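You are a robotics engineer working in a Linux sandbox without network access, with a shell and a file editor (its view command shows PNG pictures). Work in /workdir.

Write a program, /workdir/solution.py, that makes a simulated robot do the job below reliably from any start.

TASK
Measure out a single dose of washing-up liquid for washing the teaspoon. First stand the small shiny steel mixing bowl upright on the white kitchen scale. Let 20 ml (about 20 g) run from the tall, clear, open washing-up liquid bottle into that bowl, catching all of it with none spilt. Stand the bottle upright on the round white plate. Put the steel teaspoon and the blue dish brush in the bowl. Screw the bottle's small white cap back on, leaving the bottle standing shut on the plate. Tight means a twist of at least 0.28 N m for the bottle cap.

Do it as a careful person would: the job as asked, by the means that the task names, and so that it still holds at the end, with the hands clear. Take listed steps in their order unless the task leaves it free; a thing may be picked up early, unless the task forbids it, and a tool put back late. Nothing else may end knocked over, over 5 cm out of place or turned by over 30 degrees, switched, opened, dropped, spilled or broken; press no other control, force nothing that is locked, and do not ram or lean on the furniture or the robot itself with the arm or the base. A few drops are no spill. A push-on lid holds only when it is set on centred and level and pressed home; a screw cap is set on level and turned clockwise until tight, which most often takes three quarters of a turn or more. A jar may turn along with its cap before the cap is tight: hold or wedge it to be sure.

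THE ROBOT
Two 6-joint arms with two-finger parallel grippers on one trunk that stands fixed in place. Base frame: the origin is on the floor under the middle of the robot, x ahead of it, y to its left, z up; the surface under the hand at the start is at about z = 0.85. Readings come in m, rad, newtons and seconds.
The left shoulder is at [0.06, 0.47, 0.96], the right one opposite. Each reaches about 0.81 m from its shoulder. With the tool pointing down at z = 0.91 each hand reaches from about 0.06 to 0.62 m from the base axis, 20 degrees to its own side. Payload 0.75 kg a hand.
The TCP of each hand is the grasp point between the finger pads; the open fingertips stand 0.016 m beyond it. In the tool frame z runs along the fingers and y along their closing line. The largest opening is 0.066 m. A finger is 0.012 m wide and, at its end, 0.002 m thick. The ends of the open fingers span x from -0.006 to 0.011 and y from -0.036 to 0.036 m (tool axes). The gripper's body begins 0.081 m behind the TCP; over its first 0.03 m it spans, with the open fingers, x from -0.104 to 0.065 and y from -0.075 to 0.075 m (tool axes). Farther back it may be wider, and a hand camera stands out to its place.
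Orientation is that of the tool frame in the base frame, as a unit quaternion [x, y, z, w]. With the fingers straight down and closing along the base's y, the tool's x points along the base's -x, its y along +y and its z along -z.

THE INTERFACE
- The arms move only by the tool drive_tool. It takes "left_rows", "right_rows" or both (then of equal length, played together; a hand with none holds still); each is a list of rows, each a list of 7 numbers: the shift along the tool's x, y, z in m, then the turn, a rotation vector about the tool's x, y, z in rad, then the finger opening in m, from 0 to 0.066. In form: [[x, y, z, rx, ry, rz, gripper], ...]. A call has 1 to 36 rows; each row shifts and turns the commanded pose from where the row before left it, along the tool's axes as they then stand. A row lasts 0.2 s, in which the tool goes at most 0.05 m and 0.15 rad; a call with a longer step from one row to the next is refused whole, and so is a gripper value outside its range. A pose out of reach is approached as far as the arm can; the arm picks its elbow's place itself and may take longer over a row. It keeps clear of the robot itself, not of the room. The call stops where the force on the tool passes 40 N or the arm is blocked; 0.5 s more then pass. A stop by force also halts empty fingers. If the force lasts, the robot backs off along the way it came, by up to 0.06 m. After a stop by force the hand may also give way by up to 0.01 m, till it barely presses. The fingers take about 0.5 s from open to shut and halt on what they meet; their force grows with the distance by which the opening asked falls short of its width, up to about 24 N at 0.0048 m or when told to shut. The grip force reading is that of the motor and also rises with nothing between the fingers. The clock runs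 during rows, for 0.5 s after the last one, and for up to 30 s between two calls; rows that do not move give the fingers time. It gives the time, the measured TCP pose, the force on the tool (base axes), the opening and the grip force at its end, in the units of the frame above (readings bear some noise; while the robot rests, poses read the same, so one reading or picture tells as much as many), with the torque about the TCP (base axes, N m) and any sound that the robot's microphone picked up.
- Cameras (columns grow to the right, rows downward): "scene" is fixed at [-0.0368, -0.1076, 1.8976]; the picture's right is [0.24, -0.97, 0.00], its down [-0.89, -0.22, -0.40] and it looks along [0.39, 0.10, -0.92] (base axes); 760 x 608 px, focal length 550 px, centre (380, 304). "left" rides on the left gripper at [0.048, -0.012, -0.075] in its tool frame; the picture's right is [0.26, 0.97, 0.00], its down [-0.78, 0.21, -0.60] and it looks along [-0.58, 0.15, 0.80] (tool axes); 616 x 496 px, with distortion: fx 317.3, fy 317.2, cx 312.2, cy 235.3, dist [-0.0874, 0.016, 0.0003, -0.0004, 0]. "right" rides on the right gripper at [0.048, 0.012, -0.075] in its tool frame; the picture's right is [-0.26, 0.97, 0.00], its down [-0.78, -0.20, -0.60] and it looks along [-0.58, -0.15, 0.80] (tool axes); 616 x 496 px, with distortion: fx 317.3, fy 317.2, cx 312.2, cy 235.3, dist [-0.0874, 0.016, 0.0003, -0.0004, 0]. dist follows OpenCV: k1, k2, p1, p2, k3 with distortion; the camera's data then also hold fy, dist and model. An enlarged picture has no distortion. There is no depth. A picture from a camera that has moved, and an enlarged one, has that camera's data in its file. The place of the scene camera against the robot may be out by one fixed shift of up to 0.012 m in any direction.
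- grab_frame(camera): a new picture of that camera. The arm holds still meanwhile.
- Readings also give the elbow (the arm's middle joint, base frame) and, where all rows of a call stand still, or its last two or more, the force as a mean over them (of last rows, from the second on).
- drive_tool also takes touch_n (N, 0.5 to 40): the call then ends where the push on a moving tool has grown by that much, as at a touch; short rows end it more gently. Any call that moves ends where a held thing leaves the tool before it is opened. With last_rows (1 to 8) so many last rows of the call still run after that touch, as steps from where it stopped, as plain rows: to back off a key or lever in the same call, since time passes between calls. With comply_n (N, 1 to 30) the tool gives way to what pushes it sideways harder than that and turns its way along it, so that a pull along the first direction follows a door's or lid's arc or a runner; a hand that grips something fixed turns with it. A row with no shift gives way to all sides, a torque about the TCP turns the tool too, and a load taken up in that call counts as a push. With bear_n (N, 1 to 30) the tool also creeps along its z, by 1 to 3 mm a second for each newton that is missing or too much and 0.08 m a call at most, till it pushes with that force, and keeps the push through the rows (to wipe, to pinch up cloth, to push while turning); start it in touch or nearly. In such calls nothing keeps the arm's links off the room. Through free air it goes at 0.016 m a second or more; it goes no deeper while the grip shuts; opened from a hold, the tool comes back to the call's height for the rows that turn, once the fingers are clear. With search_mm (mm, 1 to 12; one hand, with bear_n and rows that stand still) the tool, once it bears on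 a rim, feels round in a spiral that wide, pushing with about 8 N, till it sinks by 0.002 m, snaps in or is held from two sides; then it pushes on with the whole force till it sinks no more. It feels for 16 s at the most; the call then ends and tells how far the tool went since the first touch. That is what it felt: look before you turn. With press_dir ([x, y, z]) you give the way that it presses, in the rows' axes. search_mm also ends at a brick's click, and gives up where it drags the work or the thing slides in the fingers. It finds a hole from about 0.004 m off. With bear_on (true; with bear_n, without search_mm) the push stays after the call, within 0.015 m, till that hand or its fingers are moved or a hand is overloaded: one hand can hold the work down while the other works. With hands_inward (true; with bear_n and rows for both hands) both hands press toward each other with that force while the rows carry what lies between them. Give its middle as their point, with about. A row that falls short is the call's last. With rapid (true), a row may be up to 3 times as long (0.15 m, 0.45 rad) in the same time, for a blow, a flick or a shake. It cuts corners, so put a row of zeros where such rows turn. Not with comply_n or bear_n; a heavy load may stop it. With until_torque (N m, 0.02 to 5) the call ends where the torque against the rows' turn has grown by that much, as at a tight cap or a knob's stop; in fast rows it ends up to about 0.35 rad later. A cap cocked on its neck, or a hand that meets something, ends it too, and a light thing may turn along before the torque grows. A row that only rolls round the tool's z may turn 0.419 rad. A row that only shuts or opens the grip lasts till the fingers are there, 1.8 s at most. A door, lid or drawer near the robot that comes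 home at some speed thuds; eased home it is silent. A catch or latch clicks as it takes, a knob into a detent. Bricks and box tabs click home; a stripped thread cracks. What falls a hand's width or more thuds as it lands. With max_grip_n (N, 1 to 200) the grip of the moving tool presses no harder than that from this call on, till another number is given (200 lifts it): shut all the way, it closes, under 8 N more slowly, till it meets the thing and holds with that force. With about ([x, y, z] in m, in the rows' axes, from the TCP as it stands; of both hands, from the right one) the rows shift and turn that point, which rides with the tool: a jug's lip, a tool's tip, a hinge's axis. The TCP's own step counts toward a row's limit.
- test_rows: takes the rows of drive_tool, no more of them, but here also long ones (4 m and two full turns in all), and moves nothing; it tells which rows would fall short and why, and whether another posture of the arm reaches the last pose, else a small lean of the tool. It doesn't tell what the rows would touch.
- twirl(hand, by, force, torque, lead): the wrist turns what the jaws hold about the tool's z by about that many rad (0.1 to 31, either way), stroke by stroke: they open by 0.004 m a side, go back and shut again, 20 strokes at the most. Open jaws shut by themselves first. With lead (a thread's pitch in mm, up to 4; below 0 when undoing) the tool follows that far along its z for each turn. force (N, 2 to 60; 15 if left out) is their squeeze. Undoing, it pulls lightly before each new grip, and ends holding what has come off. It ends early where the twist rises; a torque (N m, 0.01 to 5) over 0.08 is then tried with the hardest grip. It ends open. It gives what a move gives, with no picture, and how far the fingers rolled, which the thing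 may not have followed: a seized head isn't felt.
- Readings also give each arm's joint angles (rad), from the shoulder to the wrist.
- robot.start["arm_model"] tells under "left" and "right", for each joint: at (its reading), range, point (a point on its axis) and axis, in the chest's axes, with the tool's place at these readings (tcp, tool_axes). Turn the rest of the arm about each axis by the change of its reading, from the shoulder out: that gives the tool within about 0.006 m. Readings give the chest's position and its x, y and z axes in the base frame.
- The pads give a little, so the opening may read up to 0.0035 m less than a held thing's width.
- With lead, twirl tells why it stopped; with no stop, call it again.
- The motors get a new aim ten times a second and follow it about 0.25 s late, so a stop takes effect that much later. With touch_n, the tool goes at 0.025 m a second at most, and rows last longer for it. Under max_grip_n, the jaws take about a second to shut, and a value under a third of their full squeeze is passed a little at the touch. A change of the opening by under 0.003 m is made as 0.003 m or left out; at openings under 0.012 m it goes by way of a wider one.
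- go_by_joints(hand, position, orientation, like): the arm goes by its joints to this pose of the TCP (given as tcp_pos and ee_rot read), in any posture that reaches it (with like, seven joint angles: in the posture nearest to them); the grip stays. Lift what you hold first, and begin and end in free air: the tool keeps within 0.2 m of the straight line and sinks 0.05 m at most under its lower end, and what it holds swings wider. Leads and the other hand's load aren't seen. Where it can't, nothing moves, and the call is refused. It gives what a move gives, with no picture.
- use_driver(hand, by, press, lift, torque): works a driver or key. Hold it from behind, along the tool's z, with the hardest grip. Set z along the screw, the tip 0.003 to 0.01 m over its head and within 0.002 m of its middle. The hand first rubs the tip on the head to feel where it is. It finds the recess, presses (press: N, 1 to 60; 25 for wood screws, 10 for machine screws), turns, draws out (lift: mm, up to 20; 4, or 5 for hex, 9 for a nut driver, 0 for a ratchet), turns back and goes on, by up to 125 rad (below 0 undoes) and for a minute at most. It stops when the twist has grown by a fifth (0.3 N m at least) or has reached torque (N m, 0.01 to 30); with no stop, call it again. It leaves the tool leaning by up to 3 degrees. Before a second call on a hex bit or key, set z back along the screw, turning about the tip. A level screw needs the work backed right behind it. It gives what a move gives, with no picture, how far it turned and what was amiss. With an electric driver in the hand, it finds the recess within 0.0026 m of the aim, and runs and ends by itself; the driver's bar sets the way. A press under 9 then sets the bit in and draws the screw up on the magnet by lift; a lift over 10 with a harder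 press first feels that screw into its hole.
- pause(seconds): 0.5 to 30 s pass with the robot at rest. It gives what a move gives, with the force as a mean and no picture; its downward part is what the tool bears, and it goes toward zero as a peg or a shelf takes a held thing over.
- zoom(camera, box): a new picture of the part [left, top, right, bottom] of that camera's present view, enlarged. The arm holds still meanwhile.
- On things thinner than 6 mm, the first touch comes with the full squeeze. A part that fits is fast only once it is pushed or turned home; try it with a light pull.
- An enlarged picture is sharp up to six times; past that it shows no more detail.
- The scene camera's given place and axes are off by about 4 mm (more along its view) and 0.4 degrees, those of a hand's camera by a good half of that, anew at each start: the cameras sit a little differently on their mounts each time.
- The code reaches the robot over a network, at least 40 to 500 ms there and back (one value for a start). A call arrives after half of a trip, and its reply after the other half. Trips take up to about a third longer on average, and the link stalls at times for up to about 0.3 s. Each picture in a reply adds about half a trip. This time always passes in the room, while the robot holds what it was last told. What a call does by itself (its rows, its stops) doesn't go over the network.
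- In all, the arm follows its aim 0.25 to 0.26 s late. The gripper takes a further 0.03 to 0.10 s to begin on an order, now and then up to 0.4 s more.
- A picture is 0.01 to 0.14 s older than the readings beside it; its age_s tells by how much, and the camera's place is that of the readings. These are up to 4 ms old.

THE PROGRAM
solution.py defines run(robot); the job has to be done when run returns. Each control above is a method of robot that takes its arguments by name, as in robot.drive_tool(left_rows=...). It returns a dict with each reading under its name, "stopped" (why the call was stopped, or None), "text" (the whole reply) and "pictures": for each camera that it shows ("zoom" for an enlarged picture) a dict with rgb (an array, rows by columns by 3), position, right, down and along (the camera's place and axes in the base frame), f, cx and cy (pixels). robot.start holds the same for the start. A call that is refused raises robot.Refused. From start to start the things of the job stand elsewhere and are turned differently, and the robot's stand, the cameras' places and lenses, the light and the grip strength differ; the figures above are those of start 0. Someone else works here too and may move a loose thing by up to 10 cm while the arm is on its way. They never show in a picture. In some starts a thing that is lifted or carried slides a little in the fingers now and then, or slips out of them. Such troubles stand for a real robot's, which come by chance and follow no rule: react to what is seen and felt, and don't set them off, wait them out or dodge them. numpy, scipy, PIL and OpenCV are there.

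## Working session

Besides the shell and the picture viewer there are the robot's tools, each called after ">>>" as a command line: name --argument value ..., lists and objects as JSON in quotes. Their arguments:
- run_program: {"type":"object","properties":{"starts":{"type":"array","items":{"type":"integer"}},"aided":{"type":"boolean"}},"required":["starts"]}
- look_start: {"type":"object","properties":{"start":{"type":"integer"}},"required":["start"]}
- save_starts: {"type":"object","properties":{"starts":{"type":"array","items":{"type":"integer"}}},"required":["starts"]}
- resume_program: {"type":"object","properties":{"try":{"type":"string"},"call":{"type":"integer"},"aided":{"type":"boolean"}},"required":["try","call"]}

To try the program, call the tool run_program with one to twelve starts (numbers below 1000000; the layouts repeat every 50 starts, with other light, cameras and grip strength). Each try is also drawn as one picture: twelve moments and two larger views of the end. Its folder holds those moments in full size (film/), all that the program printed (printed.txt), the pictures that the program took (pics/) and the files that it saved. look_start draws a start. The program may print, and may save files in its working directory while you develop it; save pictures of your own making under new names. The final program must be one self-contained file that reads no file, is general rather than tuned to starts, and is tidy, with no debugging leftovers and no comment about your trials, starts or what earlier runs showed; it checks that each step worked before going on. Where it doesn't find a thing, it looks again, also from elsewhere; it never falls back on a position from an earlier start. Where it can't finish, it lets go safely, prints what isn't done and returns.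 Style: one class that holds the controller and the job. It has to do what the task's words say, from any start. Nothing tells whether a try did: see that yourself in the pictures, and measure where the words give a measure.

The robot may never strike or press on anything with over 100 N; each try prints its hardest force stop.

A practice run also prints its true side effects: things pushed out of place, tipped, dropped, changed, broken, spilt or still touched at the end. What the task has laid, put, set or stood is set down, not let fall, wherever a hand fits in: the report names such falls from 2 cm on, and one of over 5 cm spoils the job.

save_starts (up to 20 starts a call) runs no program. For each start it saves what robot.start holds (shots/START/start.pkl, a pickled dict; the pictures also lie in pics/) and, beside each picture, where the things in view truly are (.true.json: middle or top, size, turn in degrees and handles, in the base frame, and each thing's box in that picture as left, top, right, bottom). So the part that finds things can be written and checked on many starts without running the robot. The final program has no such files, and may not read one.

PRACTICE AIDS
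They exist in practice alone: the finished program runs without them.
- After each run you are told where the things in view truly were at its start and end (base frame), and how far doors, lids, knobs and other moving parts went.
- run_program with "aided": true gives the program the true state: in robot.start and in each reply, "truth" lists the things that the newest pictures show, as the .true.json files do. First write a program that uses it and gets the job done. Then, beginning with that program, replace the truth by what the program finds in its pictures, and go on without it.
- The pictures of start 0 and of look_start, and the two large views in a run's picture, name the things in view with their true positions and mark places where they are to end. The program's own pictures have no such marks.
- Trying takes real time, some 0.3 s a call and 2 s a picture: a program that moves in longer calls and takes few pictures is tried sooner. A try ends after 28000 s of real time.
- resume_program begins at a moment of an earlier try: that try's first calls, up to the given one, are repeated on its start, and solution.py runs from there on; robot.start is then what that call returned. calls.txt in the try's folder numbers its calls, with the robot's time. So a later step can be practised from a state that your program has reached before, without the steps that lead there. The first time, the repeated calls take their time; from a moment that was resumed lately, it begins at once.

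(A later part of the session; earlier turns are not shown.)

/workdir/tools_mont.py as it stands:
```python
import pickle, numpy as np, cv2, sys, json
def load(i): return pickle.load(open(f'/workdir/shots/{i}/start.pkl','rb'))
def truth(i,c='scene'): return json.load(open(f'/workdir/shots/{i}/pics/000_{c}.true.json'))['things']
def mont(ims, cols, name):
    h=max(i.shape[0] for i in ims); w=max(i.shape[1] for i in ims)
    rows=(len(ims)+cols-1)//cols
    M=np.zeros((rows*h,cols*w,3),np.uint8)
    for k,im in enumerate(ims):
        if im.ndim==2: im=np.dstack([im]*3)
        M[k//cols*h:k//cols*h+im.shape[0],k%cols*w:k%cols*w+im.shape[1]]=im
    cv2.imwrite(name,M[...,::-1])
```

View /workdir/tmp/m0.png

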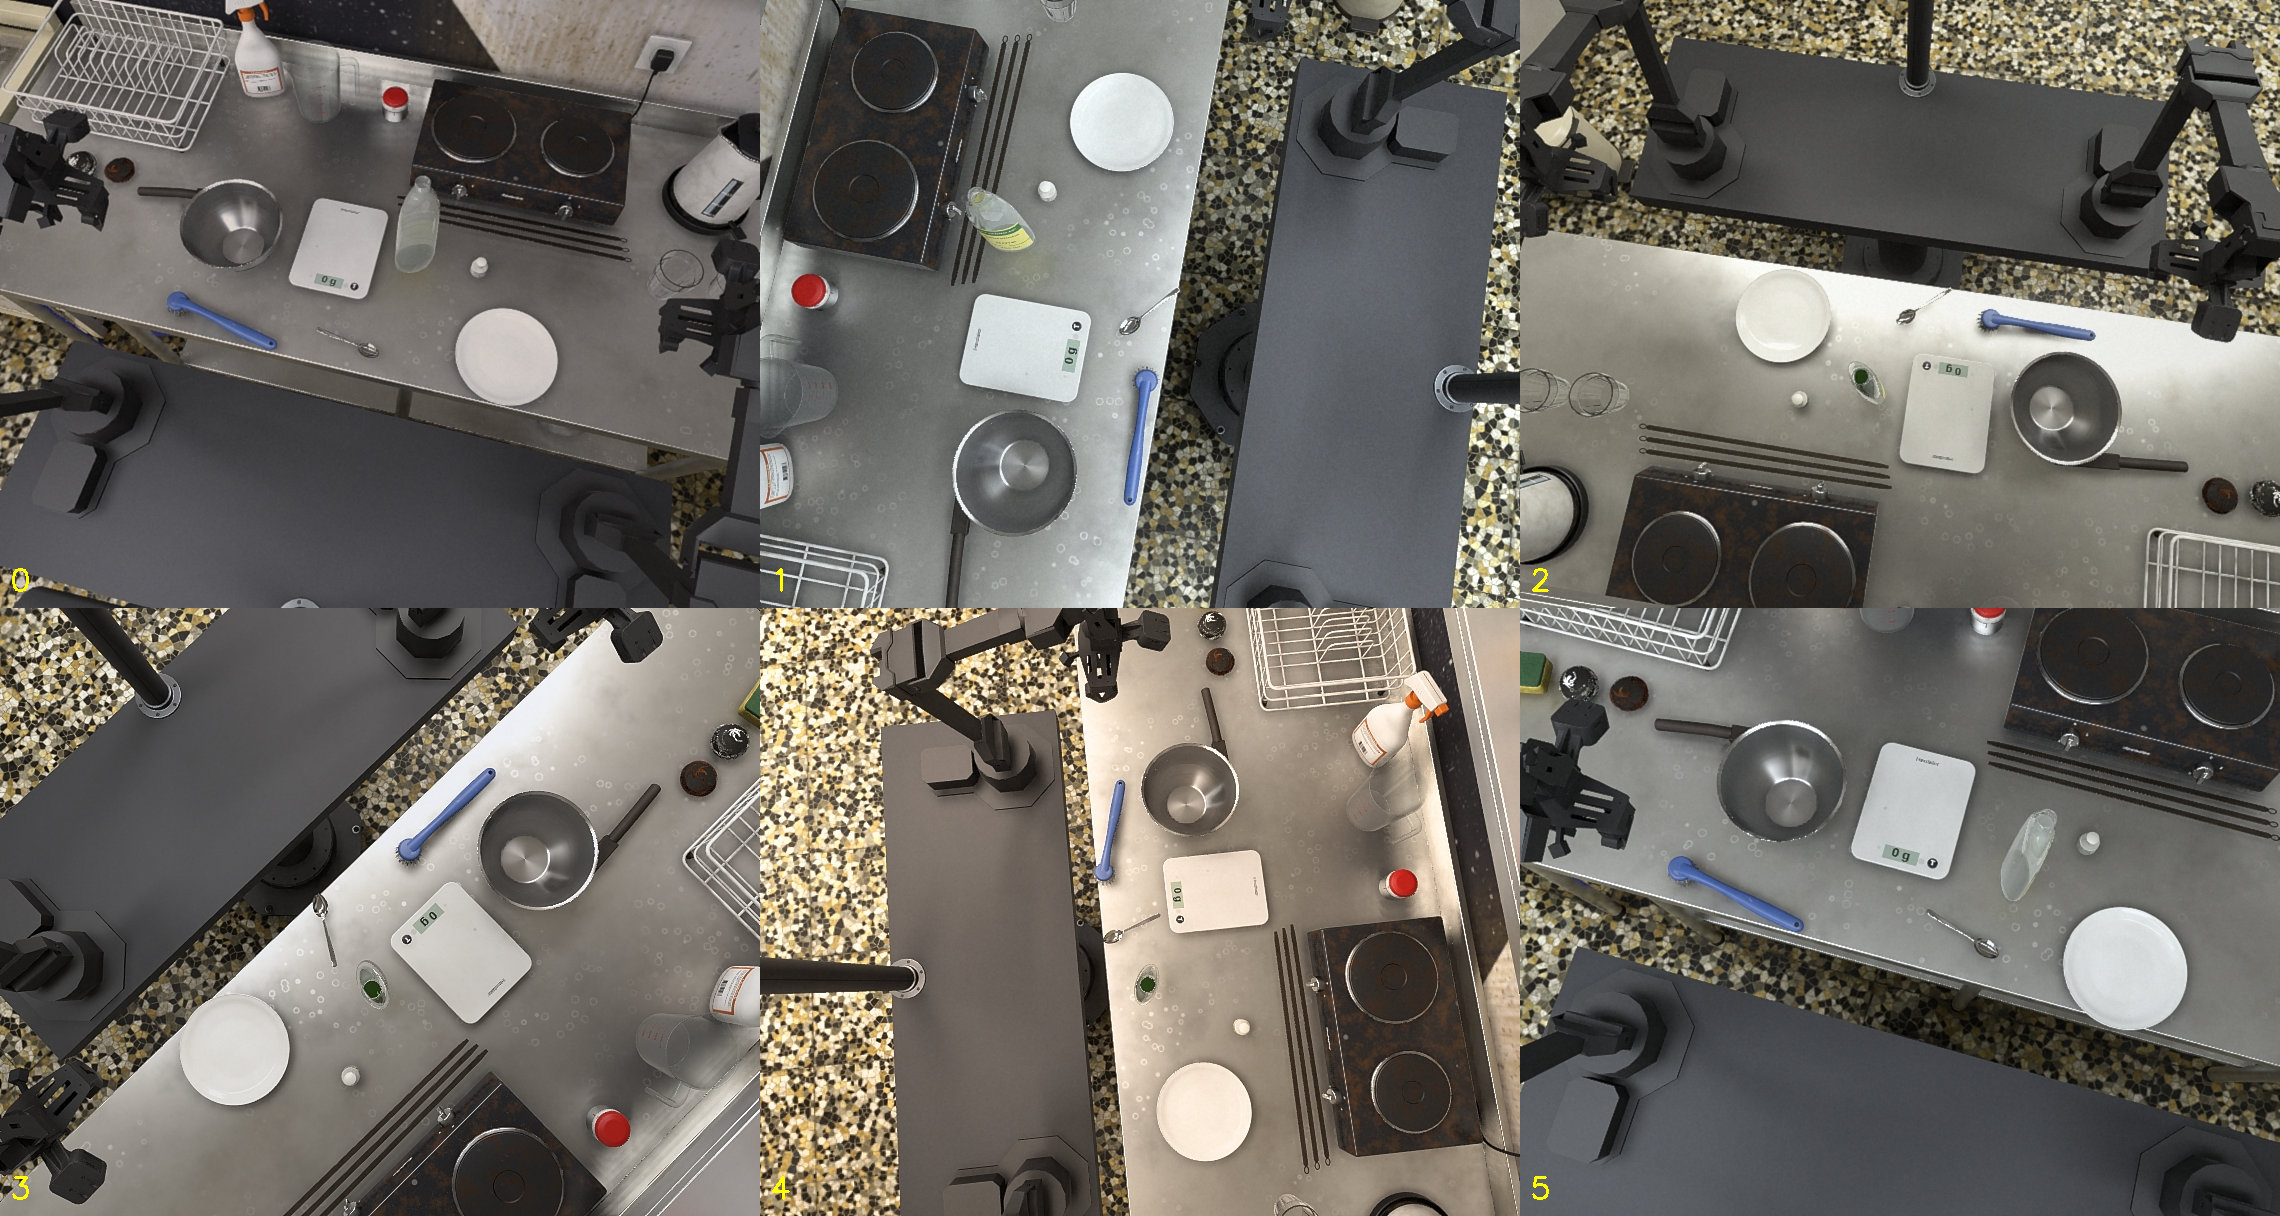

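```bash
cd /workdir; cat >> tools_mont.py <<'E'
def proj(p,P):
    d=np.asarray(P,float)-np.asarray(p['position']); z=d@np.asarray(p['along'])
    x=d@np.asarray(p['right'])/z; y=d@np.asarray(p['down'])/z
    if 'dist' in p and p['dist'] is not None:
        k1,k2,p1,p2,k3=p['dist']; r2=x*x+y*y; k=1+k1*r2+k2*r2*r2+k3*r2**3
        x,y=x*k+2*p1*x*y+p2*(r2+2*x*x), y*k+p1*(r2+2*y*y)+2*p2*x*y
    return np.stack([p['cx']+p['f']*x,p['cy']+p.get('fy',p['f'])*y],-1)
def topview(p,z=0.85,x0=0.15,x1=0.85,y0=-0.6,y1=0.65,res=0.002):
    X,Y=np.meshgrid(np.arange(x1,x0,-res),np.arange(y1,y0,-res),indexing='ij')
    uv=proj(p,np.stack([X,Y,np.full_like(X,z)],-1)).astype(np.float32)
    return cv2.remap(p['rgb'],uv[...,0],uv[...,1],cv2.INTER_CUBIC)
E
python3 -c "
from tools_mont import *
for g in range(3):
    ims=[]
    for i in range(g*15,min(40,g*15+15)):
        im=topview(load(i)['pictures']['scene'])
        cv2.putText(im,str(i),(10,340),0,1,(255,255,0),2); ims.append(im)
    mont(ims,3,f'tmp/m{g}.png')
for i in range(40):
    T={t['name']:t for t in truth(i)}
    s=str(i).ljust(3)
    for n in ['kitchen scale pan','steel mixing bowl','washing-up liquid bottle','side plate','teaspoon','dish brush','bottle cap']:
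        t=T.get(n)
        if t: 
            c=t.get('centre',t.get('top')); s+=f' | {c[0]:.3f} {c[1]:+.3f}'+(f' {t[\"yaw\"]:+4.0f}' if n in('washing-up liquid bottle','teaspoon','dish brush') else '')
        else: s+=' | ---'
    p=load(i)['pictures']['scene']
    print(s, '|', np.round(p['position'],2), round(p['f']))
"
```

```text
0   | 0.518 +0.120 | 0.460 +0.330 | 0.504 -0.043 +121 | 0.339 -0.263 | 0.298 +0.050 -102 | 0.276 +0.310  +80 | --- | [-0.04 -0.11  1.9 ] 550
1   | 0.618 +0.070 | 0.560 +0.280 | 0.663 -0.125 -166 | 0.504 -0.390 | 0.386 -0.039  +48 | 0.367 +0.188  -88 | --- | [0.39 0.11 2.04] 639
2   | 0.568 +0.170 | 0.510 +0.380 | 0.524 +0.007 -135 | 0.403 -0.196 | 0.337 +0.093  -48 | 0.350 +0.330  -90 | --- | [0.58 0.07 1.96] 532
3   | 0.568 +0.070 | 0.510 +0.280 | 0.477 -0.082  -17 | 0.389 -0.347 | 0.348 -0.080 +149 | 0.350 +0.230  -90 | --- | [ 0.45 -0.05  2.02] 630
4   | 0.518 +0.120 | 0.460 +0.330 | 0.324 -0.068  +67 | 0.418 -0.343 | 0.307 +0.059 -160 | 0.284 +0.280 -105 | --- | [ 0.32 -0.07  2.02] 528
5   | 0.568 +0.120 | 0.510 +0.330 | 0.475 -0.071  +12 | 0.377 -0.279 | 0.365 -0.012 -109 | 0.324 +0.368  +80 | --- | [0.12 0.03 1.97] 695
6   | 0.568 +0.120 | 0.510 +0.330 | 0.430 -0.027  -25 | 0.382 -0.205 | 0.347 +0.070 -164 | 0.359 +0.415  -93 | --- | [ 0.73 -0.02  1.95] 574
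7   | 0.618 +0.120 | 0.560 +0.330 | 0.395 -0.075  +31 | 0.443 -0.331 | 0.397 +0.080  +35 | 0.400 +0.280  -90 | --- | [0.22 0.1  1.99] 751
8   | 0.518 +0.120 | 0.460 +0.330 | 0.548 -0.071  -13 | 0.316 -0.186 | 0.297 +0.054 -161 | 0.275 +0.407  -95 | --- | [ 0.35 -0.28  1.97] 659
9   | 0.568 +0.170 | 0.510 +0.380 | 0.448 -0.045 +119 | 0.383 -0.247 | 0.314 +0.069  -95 | 0.336 +0.294  +74 | --- | [ 0.47 -0.05  1.97] 537
10  | 0.568 +0.020 | 0.510 +0.230 | 0.377 -0.151  -13 | 0.414 -0.341 | 0.347 -0.008 -174 | 0.358 +0.213  -93 | 0.570 -0.280 | [ 0.6  -0.    1.97] 568
11  | 0.618 +0.070 | 0.560 +0.280 | 0.604 -0.078  +73 | 0.484 -0.256 | 0.424 -0.035  +57 | 0.389 +0.192  -95 | --- | [0.65 0.04 1.95] 542
12  | 0.568 +0.120 | 0.510 +0.330 | 0.441 -0.039 +106 | 0.384 -0.267 | 0.330 +0.012  -61 | 0.350 +0.280  -90 | --- | [ 0.21 -0.29  1.92] 646
13  | 0.618 +0.070 | 0.560 +0.280 | 0.490 -0.090  -82 | 0.498 -0.395 | 0.390 -0.018 -136 | 0.392 +0.187  +88 | --- | [ 0.5  -0.08  2.05] 736
14  | 0.568 +0.120 | 0.510 +0.330 | 0.567 -0.056  -42 | 0.421 -0.311 | 0.363 +0.017  +74 | 0.349 +0.399  +99 | --- | [0.45 0.04 2.01] 658
15  | 0.568 +0.070 | 0.510 +0.280 | 0.609 -0.098 -106 | 0.388 -0.315 | 0.394 -0.086  -26 | 0.359 +0.349  +87 | --- | [ 0.08 -0.03  1.94] 536
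16  | 0.618 +0.070 | 0.560 +0.280 | 0.403 -0.171  +52 | 0.466 -0.345 | 0.369 -0.005  -98 | 0.400 +0.230  -90 | --- | [ 0.52 -0.29  1.95] 576
17  | 0.518 +0.020 | 0.460 +0.230 | 0.441 -0.155 -166 | 0.366 -0.319 | 0.318 -0.029 -118 | 0.293 +0.227  +78 | 0.520 -0.280 | [-0.04  0.1   1.9 ] 550
18  | 0.568 +0.020 | 0.510 +0.230 | 0.557 -0.192  +83 | 0.422 -0.459 | 0.347 -0.107 +134 | 0.350 +0.180  -90 | 0.570 -0.280 | [ 0.49 -0.18  2.06] 572
19  | 0.568 +0.070 | 0.510 +0.280 | 0.394 -0.074 +146 | 0.389 -0.330 | 0.344 +0.037   -3 | 0.364 +0.288  +92 | --- | [ 0.21 -0.06  1.98] 718
20  | 0.518 +0.120 | 0.460 +0.330 | 0.425 -0.069 +136 | 0.338 -0.247 | 0.291 +0.045  -57 | 0.288 +0.280  -79 | --- | [ 0.41 -0.01  2.32] 835
21  | 0.568 +0.070 | 0.510 +0.280 | 0.457 -0.086 +128 | 0.372 -0.278 | 0.350 -0.014  +59 | 0.331 +0.202  -94 | --- | [ 0.03 -0.16  1.9 ] 677
22  | 0.618 +0.120 | 0.560 +0.330 | 0.464 -0.058 -126 | 0.423 -0.278 | 0.372 +0.031  +79 | 0.388 +0.337  +79 | --- | [0.81 0.01 2.27] 790
23  | 0.568 +0.170 | 0.510 +0.380 | 0.529 -0.047  -98 | 0.395 -0.211 | 0.341 -0.016   +2 | 0.350 +0.330  -90 | --- | [ 0.11 -0.14  1.93] 639
24  | 0.568 +0.070 | 0.510 +0.280 | 0.593 -0.101 +143 | 0.394 -0.283 | 0.341 -0.024 -154 | 0.331 +0.161  -94 | --- | [0.13 0.17 1.93] 675
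25  | 0.568 +0.020 | 0.510 +0.230 | 0.603 -0.148  +44 | 0.433 -0.430 | 0.347 -0.132  -35 | 0.332 +0.147  -91 | 0.570 -0.280 | [ 0.64 -0.16  2.01] 744
26  | 0.618 +0.120 | 0.560 +0.330 | 0.596 -0.080 +104 | 0.420 -0.326 | 0.367 +0.013 +104 | 0.402 +0.310  -89 | --- | [ 0.55 -0.06  1.97] 624
27  | 0.618 +0.120 | 0.560 +0.330 | 0.603 -0.029 -178 | 0.526 -0.325 | 0.383 -0.075  -73 | 0.368 +0.285  -90 | --- | [ 0.6  -0.06  1.98] 555
28  | 0.568 +0.170 | 0.510 +0.380 | 0.559 +0.023 +129 | 0.389 -0.246 | 0.358 +0.054  -68 | 0.334 +0.266 +107 | --- | [0.57 0.01 1.96] 550
29  | 0.568 +0.070 | 0.510 +0.280 | 0.403 -0.125  -11 | 0.386 -0.283 | 0.356 -0.044 +177 | 0.340 +0.232  +78 | --- | [ 0.37 -0.14  2.32] 835
30  | 0.568 +0.170 | 0.510 +0.380 | 0.562 +0.009 -107 | 0.392 -0.187 | 0.425 +0.022 -158 | 0.356 +0.364  +85 | --- | [0.69 0.08 1.94] 808
31  | 0.568 +0.120 | 0.510 +0.330 | 0.608 -0.044  +37 | 0.399 -0.171 | 0.345 +0.079 +153 | 0.368 +0.370  -90 | --- | [ 0.64 -0.01  1.96] 556
32  | 0.518 +0.120 | 0.460 +0.330 | 0.520 -0.063  -65 | 0.355 -0.265 | 0.294 -0.022  -68 | 0.300 +0.280  -90 | --- | [ 0.48 -0.05  2.31] 835
33  | 0.518 +0.120 | 0.460 +0.330 | 0.411 -0.032 +107 | 0.343 -0.266 | 0.285 -0.021  +54 | 0.300 +0.280  -90 | --- | [-0.05  0.01  1.9 ] 535
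34  | 0.618 +0.070 | 0.560 +0.280 | 0.507 -0.097  -74 | 0.457 -0.300 | 0.403 -0.023  -77 | 0.383 +0.277 +105 | --- | [ 0.49 -0.03  1.98] 548
35  | 0.518 +0.120 | 0.460 +0.330 | 0.497 -0.043  -17 | 0.333 -0.292 | 0.366 -0.047 +126 | 0.283 +0.278 +101 | --- | [ 0.52 -0.03  1.94] 632
36  | 0.568 +0.070 | 0.510 +0.280 | 0.515 -0.150 +175 | 0.390 -0.322 | 0.338 -0.074  +36 | 0.350 +0.230  -90 | --- | [ 0.01 -0.02  1.91] 526
37  | 0.518 +0.070 | 0.460 +0.280 | 0.516 -0.115 -104 | 0.344 -0.376 | 0.299 +0.030  -31 | 0.289 +0.235 -102 | 0.520 -0.230 | [ 0.55 -0.02  2.01] 681
38  | 0.568 +0.070 | 0.510 +0.280 | 0.584 -0.162  +16 | 0.383 -0.320 | 0.349 +0.004 -103 | 0.350 +0.230  -90 | --- | [ 0.57 -0.14  1.94] 631
39  | 0.618 +0.120 | 0.560 +0.330 | 0.448 -0.097 +114 | 0.430 -0.295 | 0.359 +0.014  +81 | 0.400 +0.280  -90 | --- | [ 0.42 -0.12  1.97] 547
```

View /workdir/tmp/m0.png

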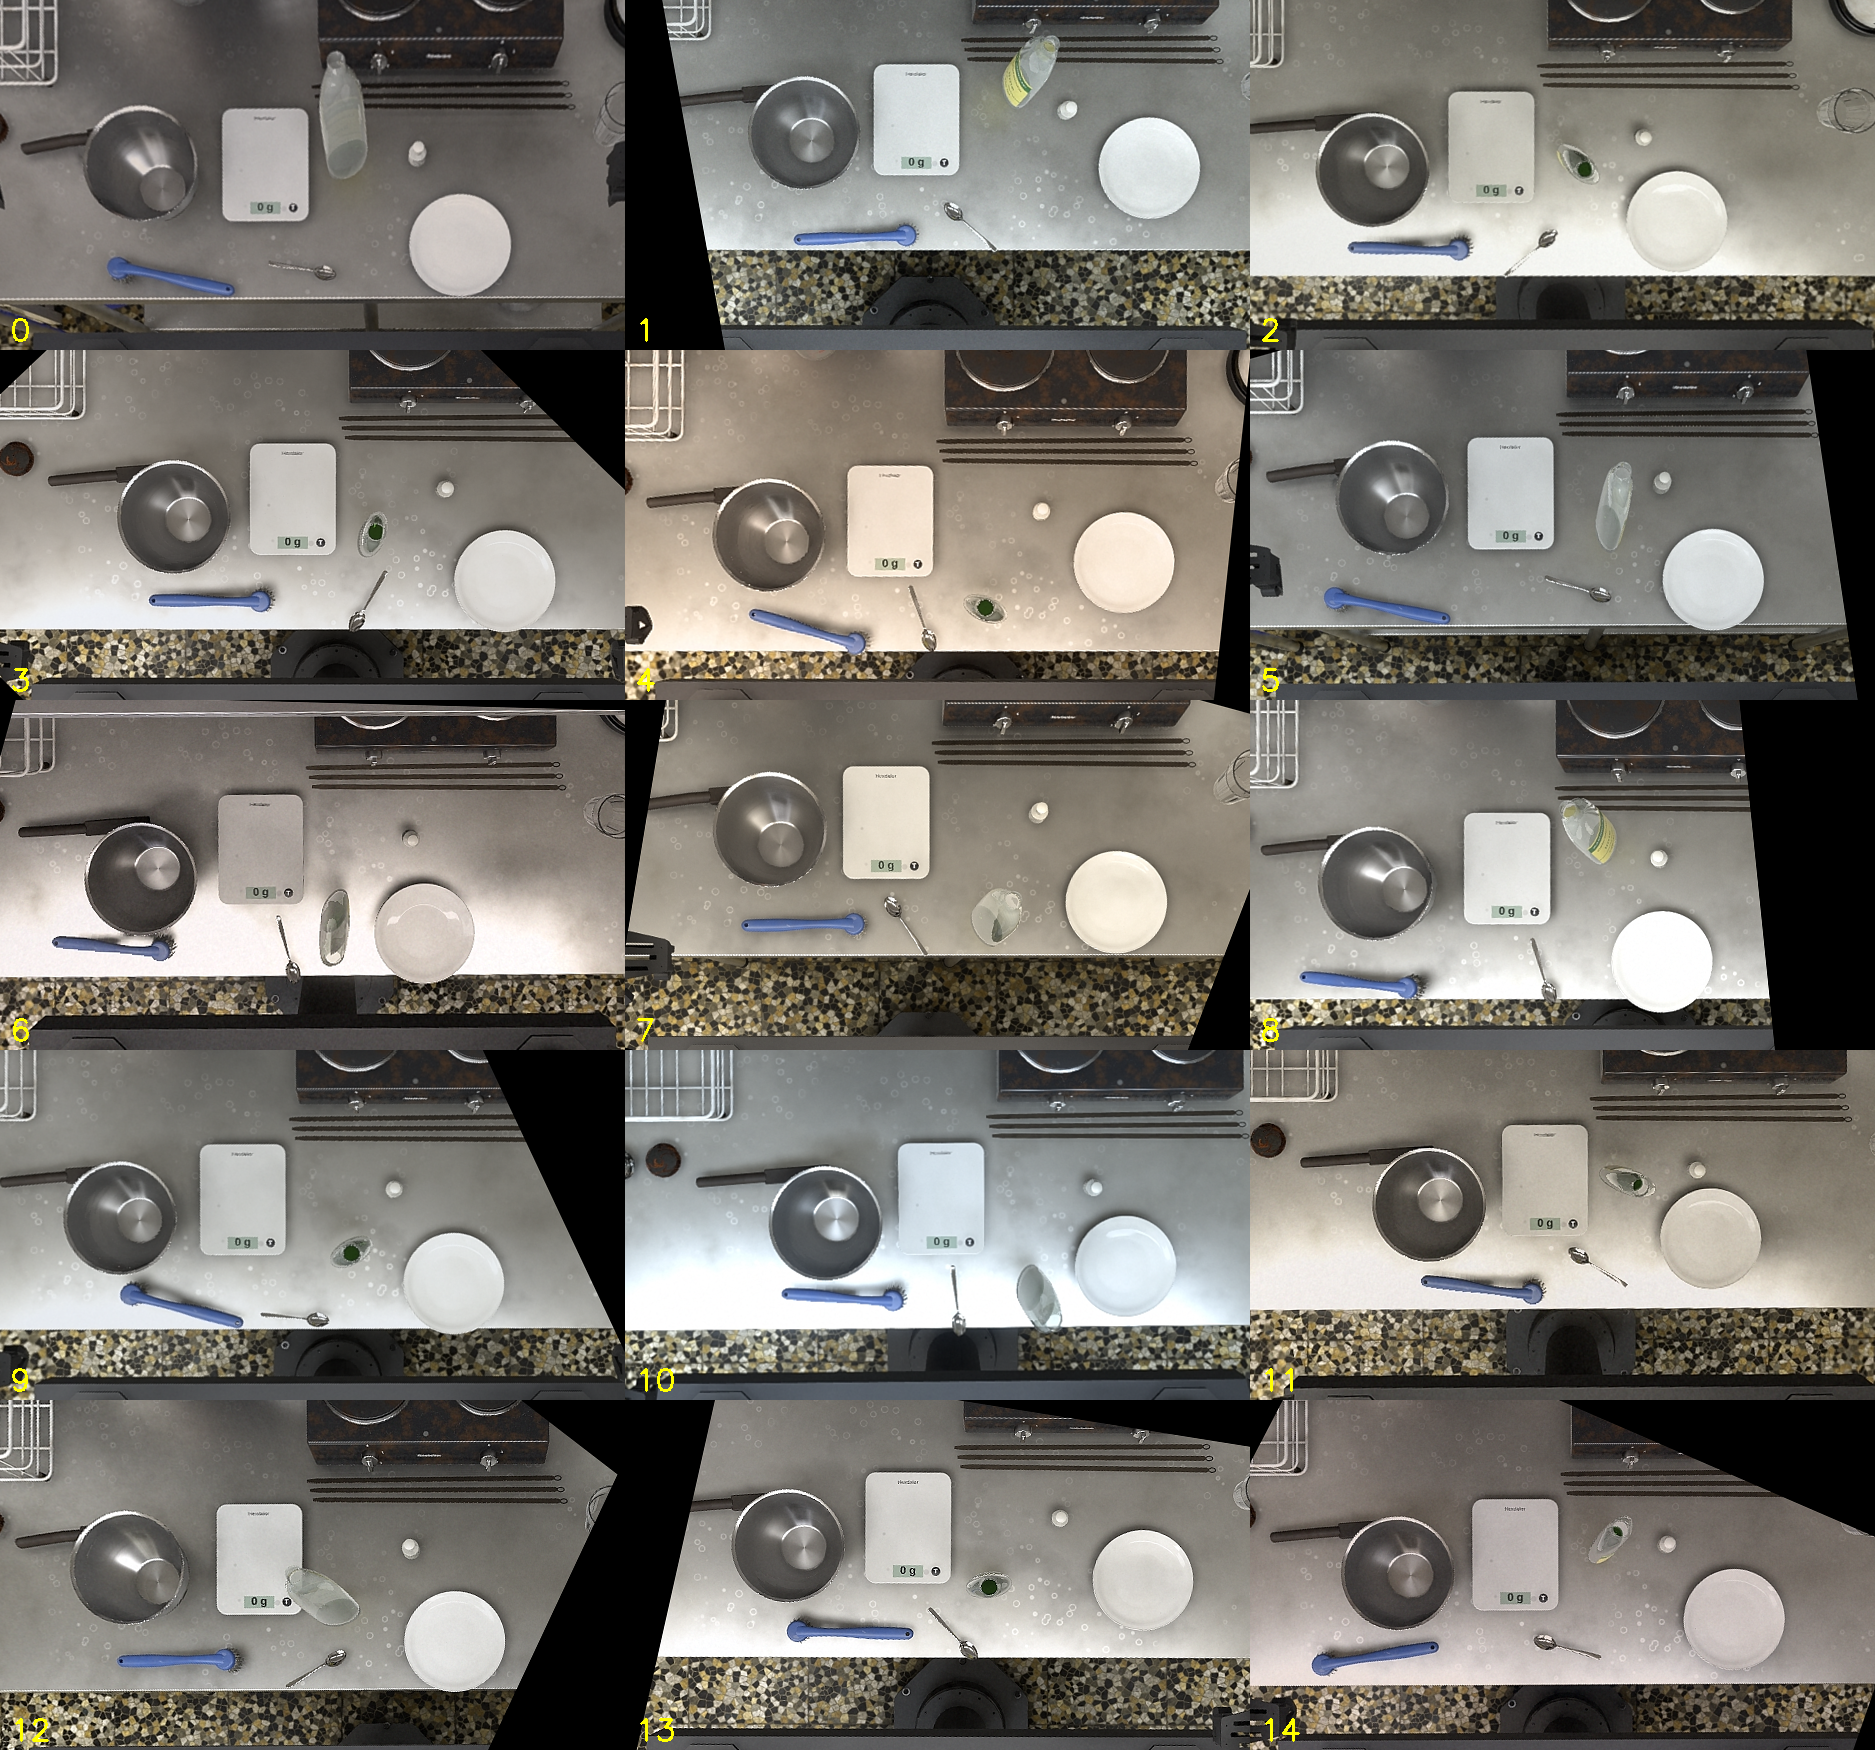

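```bash
cd /workdir; mkdir -p dev; cat > dev/base.py <<'E'
import numpy as np, cv2, time, pickle, os
from scipy.spatial.transform import Rotation as Rot
np.set_printoptions(precision=4, suppress=True, linewidth=200)
def rz(a): c,s=np.cos(a),np.sin(a); return np.array([[c,-s,0],[s,c,0],[0,0,1.]])
def ry(a): c,s=np.cos(a),np.sin(a); return np.array([[c,0,s],[0,1.,0],[-s,0,c]])
def rx(a): c,s=np.cos(a),np.sin(a); return np.array([[1.,0,0],[0,c,-s],[0,s,c]])
def rv(v): return Rot.from_rotvec(v).as_matrix()
def vr(R): return Rot.from_matrix(R).as_rotvec()
def unit(v): v=np.asarray(v,float); return v/np.linalg.norm(v)
SH={'left':np.array([0.06,0.47,0.96]),'right':np.array([0.06,-0.47,0.96])}
SG={'left':np.array([-1,1,1,-1,1,-1.]),'right':np.ones(6)}
LO=np.array([-3.05433,-1.81514,0.03491,-3.05433,-1.8326,-3.05433]); HI=np.array([3.05433,1.22173,3.10669,3.05433,2.19911,3.05433])
L1=np.hypot(.3,.06); A1=np.arctan2(.06,.3); L2=.3; L3=.2
def q6(q7): return np.array(q7,float)[[0,1,3,4,5,6]]
def q7(q): return [float(v) for v in (q[0],q[1],0,q[2],q[3],q[4],q[5])]
def fk(h,q):
    q=np.asarray(q)*SG[h]
    e=SH[h]+rz(q[0])@ry(q[1]+A1)@[0,0,L1]
    R=rz(q[0])@ry(q[1]+q[2]); w=e+R[:,2]*L2
    R=R@rz(q[3])@ry(q[4])@rz(q[5])
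    return w+L3*R[:,2],R
def wrap(a): return (a+np.pi)%(2*np.pi)-np.pi
def ik(h,p,R):
    w=np.asarray(p)-L3*R[:,2]-SH[h]; d=np.linalg.norm(w); r=np.hypot(w[0],w[1])
    if d>L1+L2-1e-4: return []
    q1=np.arctan2(w[1],w[0]); t=np.arctan2(r,w[2])
    a=np.arccos((L1**2+d*d-L2**2)/(2*L1*d)); b=np.arccos((L2**2+d*d-L1**2)/(2*L2*d))
    q2=t-a-A1; q3=t+b-q2
    M=(rz(q1)@ry(q2+q3)).T@R
    q5=np.arccos(np.clip(M[2,2],-1,1)); q4=np.arctan2(M[1,2],M[0,2]); q6_=np.arctan2(M[2,1],-M[2,0])
    out=[]
    for q in ([q1,q2,q3,q4,q5,q6_],[q1,q2,q3,wrap(q4+np.pi),-q5,wrap(q6_+np.pi)]):
        q=np.array(q)*SG[h]
        if np.all(q>=LO) and np.all(q<=HI): out.append(q)
    return out
def tool(az,pitch,roll=0):
    """z points along azimuth az, pitch below the horizontal; roll 0: camera under/behind."""
    return rz(az)@ry(np.pi/2+pitch)@rz(roll)
D=np.radians
class X:
    def __init__(s,robot):
        s.r=robot; s.last=dict(robot.start); s.n=0; s.log=[]
        s.cmd={h:s.pose(h) for h in SH}; s.grip={h:float(s.last[h+'_finger_gap']) for h in SH}
    def pose(s,h): return np.array(s.last[h+'_tcp_pos'],float),Rot.from_quat(s.last[h+'_ee_rot']).as_matrix()
    def q(s,h): return q6(s.last[h+'_joint angles'])
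    def call(s,name,**k):
        t=time.time(); o=getattr(s.r,name)(**k); s.dt=time.time()-t
        s.last.update(o); return o
    def show(s,h,tag=''):
        p,R=s.pose(h); L=s.last
        print(f"[{L['time_s']:.2f} real {s.dt:.1f}] {tag} {h} p",p,'dp',(p-s.cmd[h][0])*1000,'dR',np.degrees(vr(R@s.cmd[h][1].T)).round(2),'F',L[h+'_wrist_force'],'T',L[h+'_ft_torque'],'gap',L[h+'_finger_gap'],L[h+'_grasp_force'],'q',s.q(h).round(2),L['stopped'] or '')
    def rows(s,h,p,R,v=0.03,w=0.12,g=None,n=None):
        p0,R0=s.cmd[h]; g=s.grip[h] if g is None else g
        a=vr(R0.T@R); n=n or max(1,int(np.ceil(max(np.linalg.norm(p-p0)/v,np.linalg.norm(a)/w))))
        out=[]
        for i in range(n):
            out.append([*map(float,(R0@rv(a*i/n)).T@(p-p0)/n),*map(float,a/n),float(g)])
        return out
    def move(s,h,p=None,R=None,v=0.03,w=0.12,g=None,n=None,tag='',**k):
        p=s.cmd[h][0] if p is None else np.array(p,float); R=s.cmd[h][1] if R is None else R
        rows=s.rows(h,p,R,v,w,g,n)
        if g is not None: s.grip[h]=g
        for i in range(0,len(rows),36):
            o=s.call('drive_tool',**{h+'_rows':rows[i:i+36]},**k)
            if o['stopped']: break
        s.cmd[h]=(p,R); s.show(h,tag)
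        return o
    def joints(s,h,p,R,like=None,tag=''):
        k={} if like is None else {'like':q7(like)}
        o=s.call('go_by_joints',hand=h,position=[float(v) for v in p],orientation=[float(v) for v in Rot.from_matrix(R).as_quat()],**k)
        s.cmd[h]=(np.array(p,float),R); s.show(h,tag); return o
    def keep(s,o,tag):
        rec={k:v for k,v in s.last.items() if k not in('pictures','arm_model')}; rec['pictures']=o['pictures']; rec['truth']=o.get('truth')
        pickle.dump(rec,open(f'{s.n:03d}_{tag}.pkl','wb')); s.n+=1
    def grab(s,c,tag=''):
        o=s.call('grab_frame',camera=c); s.keep(o,tag or c); return o['pictures'][c]
    def zoom(s,c,box,tag=''):
        o=s.call('zoom',camera=c,box=[float(b) for b in box]); s.keep(o,tag or 'z'+c); return o['pictures']['zoom']
def proj(p,P):
    d=np.asarray(P,float)-np.asarray(p['position']); z=d@np.asarray(p['along'])
    x=d@np.asarray(p['right'])/z; y=d@np.asarray(p['down'])/z
    if p.get('dist') is not None:
        k1,k2,p1,p2,k3=p['dist']; r2=x*x+y*y; k=1+k1*r2+k2*r2*r2+k3*r2**3
        x,y=x*k+2*p1*x*y+p2*(r2+2*x*x), y*k+p1*(r2+2*y*y)+2*p2*x*y
    return np.stack([p['cx']+p['f']*x,p['cy']+p.get('fy',p['f'])*y],-1)
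def things(o):
    t=o['truth']
    if isinstance(t,dict): t=t.get('things',t)
    return t
E
cat > dev/e1.py <<'E'
def run(robot):
    x=X(robot); print(os.getcwd()); print(robot.start.keys()); print(robot.start.get('truth'))
    sc=robot.start['pictures']['scene']
    for h in SH: print(h, fk(h,x.q(h))[0], x.pose(h)[0])
    for nm,P,r in [('bottle',[.504,-.043,1.0],70),('cap',[.52,-.18,.87],25),('scale',[.49,.12,.868],65),('spoon',[.298,.05,.857],45),('brush',[.276,.31,.87],65)]:
        u=proj(sc,P); z=x.zoom('scene',[u[0]-r*1.25,u[1]-r,u[0]+r*1.25,u[1]+r],nm)
        print(nm,x.dt,x.last['time_s'],{k:(v if k!='rgb' else v.shape) for k,v in z.items()})
    print(x.last['text']); print(x.last.get('truth'))
    h='right'
    o=x.move(h,x.cmd[h][0]+[0.0,0.05,0]); print(o['text']); print(o.keys(), o['pictures'].keys())
    for i in range(3): x.move(h,n=1)
    o=x.move(h,x.cmd[h][0]+[0.0,0.002,0])
    o=x.move(h,x.cmd[h][0]+[0.0,0.002,0])
    o=x.move(h,x.cmd[h][0]+[0.0,0.002,0])
    o=x.move(h,x.cmd[h][0]+[0.0,-0.002,0])
    o=x.move(h,x.cmd[h][0]+[0.0,-0.002,0])
    o=x.move(h,x.cmd[h][0]+[0.0,-0.002,0])
    o=x.call('pause',seconds=1); print(o['text'])
    x.move(h,[0.42,-0.25,1.05],tool(D(55),D(0)),tag='side'); x.grab(h); x.grab('scene')
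    x.move(h,[0.42,-0.25,1.05],tool(D(55),D(30)),tag='side'); x.grab(h)
    x.move(h,[0.47,-0.22,0.95],tool(D(35),D(85)),tag='cap'); x.grab(h)
    x.move(h,[0.42,-0.25,1.10],tool(D(55),D(30)),tag='side')
    o=x.call('test_rows',right_rows=[[0,0,0.5,0,0,0,0.06]]); print(o['text'])
    o=x.joints(h,[0.42,-0.25,1.10],tool(D(55),D(10),np.pi)); print(o['text']); x.grab(h); x.grab('scene')
    x.move(h,n=1)
E
cat dev/base.py dev/e1.py > solution.py
```

```text
(no output)
```

>>> run_program --starts '[0]' --aided true

```text
start 0: the program ran to its end; ended at 28 s after 29 calls; force stops 0; side effects: none; picture: runs/003_start0/film.png
truly, at the start (base frame, m): steel mixing bowl middle [0.46, 0.33, 0.9], turned -90.0 degrees; kitchen scale pan top [0.518, 0.12, 0.868], turned -90.0 degrees; washing-up liquid bottle middle [0.504, -0.043, 0.997], turned 121.0 degrees; side plate middle [0.339, -0.263, 0.86], turned -160.0 degrees; teaspoon middle [0.298, 0.05, 0.857], turned -102.0 degrees; dish brush middle [0.276, 0.31, 0.87], turned 80.0 degrees; wire brush middle [0.545, 0.469, 0.87], turned -86.0 degrees; faceted glass middle [0.57, -0.56, 0.895], turned -90.0 degrees; faceted glass middle [0.58, -0.68, 0.895], turned -90.0 degrees
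truly, at the end (base frame, m): steel mixing bowl middle [0.46, 0.33, 0.9], turned -90.0 degrees; kitchen scale pan top [0.518, 0.12, 0.868], turned -90.0 degrees; washing-up liquid bottle middle [0.504, -0.043, 0.997], turned 121.0 degrees; side plate middle [0.339, -0.263, 0.86], turned -160.0 degrees; teaspoon middle [0.298, 0.05, 0.857], turned -102.0 degrees; dish brush middle [0.276, 0.31, 0.87], turned 80.0 degrees; bottle cap middle [0.52, -0.18, 0.872], turned -90.0 degrees; darkened flat skewer middle [0.622, -0.239, 0.851], turned -90.0 degrees; darkened flat skewer middle [0.643, -0.233, 0.851], turned -90.0 degrees; right hot plate heat dial middle [0.683, -0.335, 0.893], turned to 210.0 degrees (shut 210.0, open 0.0); darkened flat skewer middle [0.664, -0.227, 0.851], turned -90.0 degrees; left hot plate heat dial middle [0.683, -0.105, 0.893], turned to 210.0 degrees (shut 210.0, open 0.0); wire brush middle [0.545, 0.469, 0.87], turned -86.0 degrees; kitchen scale tare button middle [0.414, 0.065, 0.869], slid to -0.0 (shut 0.0, open 0.002); faceted glass middle [0.57, -0.56, 0.895], turned -90.0 degrees; kitchen scale middle [0.5, 0.12, 0.859], turned -90.0 degrees
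truly, parts that move: right hot plate heat dial turns from 210 (shut) to 0 (open) degrees: 210 at the start, 210 to 210 on the way, 210 at the end; left hot plate heat dial turns from 210 (shut) to 0 (open) degrees: 210 at the start, 210 to 210 on the way, 210 at the end; kitchen scale tare button slides from 0 (shut) to 2 (open) mm: -0 at the start, -0 to -0 on the way, -0 at the end
0.2994, -0.4195, 1.1579]
right_ee_rot: [0.003, 1.0, 0.001, -0.005]
right_wrist_force: [-3.2, 1.0, -1.8]
right_mean force: [-4.1, 0.27, -2.82]
right_ft_torque: [-0.06, 0.17, -0.05]
right_finger_gap: 0.066
right_grasp_force: 0.0
right_joint angles: [0.206, -0.321, 0.0, 1.573, 0.003, 1.901, 0.209]
right_elbow: [0.023, -0.4781, 1.263]
chest position: [-0.0, -0.0001, 0.9601]
chest axes: [[1.0, 0.0, 0.0], [0.0, 1.0, 0.0], [0.0, 0.0, 1.0]]
[16.00 real 2.1] side right p [ 0.4191 -0.2511  1.0493] dp [-0.9 -1.1 -0.7] dR [-0.87  0.09  0.02] F [-6.9, -1.4, 2.7] T [-0.27, 0.16, -0.1] gap 0.066 0.1 q [ 0.22 -0.07  2.43  2.22  1.   -2.55] 
[18.30 real 1.2] side right p [ 0.4193 -0.2504  1.0373] dp [ -0.7  -0.4 -12.7] dR [-0.37  1.58  0.28] F [0.0, -1.8, -8.4] T [0.17, 0.19, 0.26] gap 0.066 0.0 q [ 0.29 -0.19  2.19  1.22  0.62 -1.53] 
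[21.10 real 1.9] cap right p [ 0.469  -0.2219  0.949 ] dp [-1.  -1.9 -1. ] dR [-0.15 -0.34  0.19] F [-15.1, -10.6, -4.1] T [0.26, -0.19, 0.01] gap 0.066 0.1 q [ 0.55  0.39  1.41  0.    1.25 -0.07] 
[23.90 real 1.6] side right p [ 0.4225 -0.2477  1.0912] dp [ 2.5  2.3 -8.8] dR [-1.1   0.85  0.41] F [13.0, 4.5, 3.0] T [-0.04, 0.15, 0.28] gap 0.066 0.1 q [ 0.3  -0.24  2.05  0.99  0.69 -1.25] 
right hand would fall short: row 1 (row 1: joint 2 at its end (1 is at the shoulder); short by 0.081 m and 0.0 rad; no clear posture reaches the last pose from here)
[26.70 real 1.8]  right p [ 0.4206 -0.2493  1.0969] dp [ 0.6  0.7 -3.1] dR [-0.61  0.12  0.12] F [5.8, 0.7, 4.8] T [-0.11, -0.05, 0.13] gap 0.066 0.1 q [ 0.24 -0.24  2.27  1.81  0.74  1.08] 
time_s: 26.7
left_tcp_pos: [0.3, 0.4693, 1.1582]
left_ee_rot: [0.0, 1.0, 0.001, -0.005]
left_wrist_force: [-0.2, -0.7, -0.4]
left_ft_torque: [-0.05, -0.04, -0.03]
left_finger_gap: 0.066
left_grasp_force: 0.0
left_joint angles: [0.003, -0.335, 0.0, 1.585, -0.002, 1.904, 0.002]
left_elbow: [0.017, 0.4701, 1.2631]
right_tcp_pos: [0.4206, -0.2493, 1.0969]
right_ee_rot: [0.681, 0.357, 0.567, -0.294]
right_wrist_force: [5.8, 0.7, 4.8]
right_ft_torque: [-0.11, -0.05, 0.13]
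right_finger_gap: 0.066
right_grasp_force: 0.1
right_joint angles: [0.236, -0.243, 0.0, 2.269, 1.812, 0.737, 1.084]
right_elbow: [0.046, -0.473, 1.2659]
chest position: [-0.0, -0.0001, 0.9601]
chest axes: [[1.0, 0.0, 0.0], [0.0, 1.0, 0.0], [0.0, 0.0, 1.0]]
[28.10 real 0.7]  right p [ 0.4205 -0.2494  1.096 ] dp [ 0.5  0.6 -4. ] dR [-0.58  0.22 -0.  ] F [4.7, 1.3, 4.3] T [-0.13, -0.09, 0.09] gap 0.066 0.1 q [ 0.24 -0.24  2.27  1.81  0.74  1.09]
```

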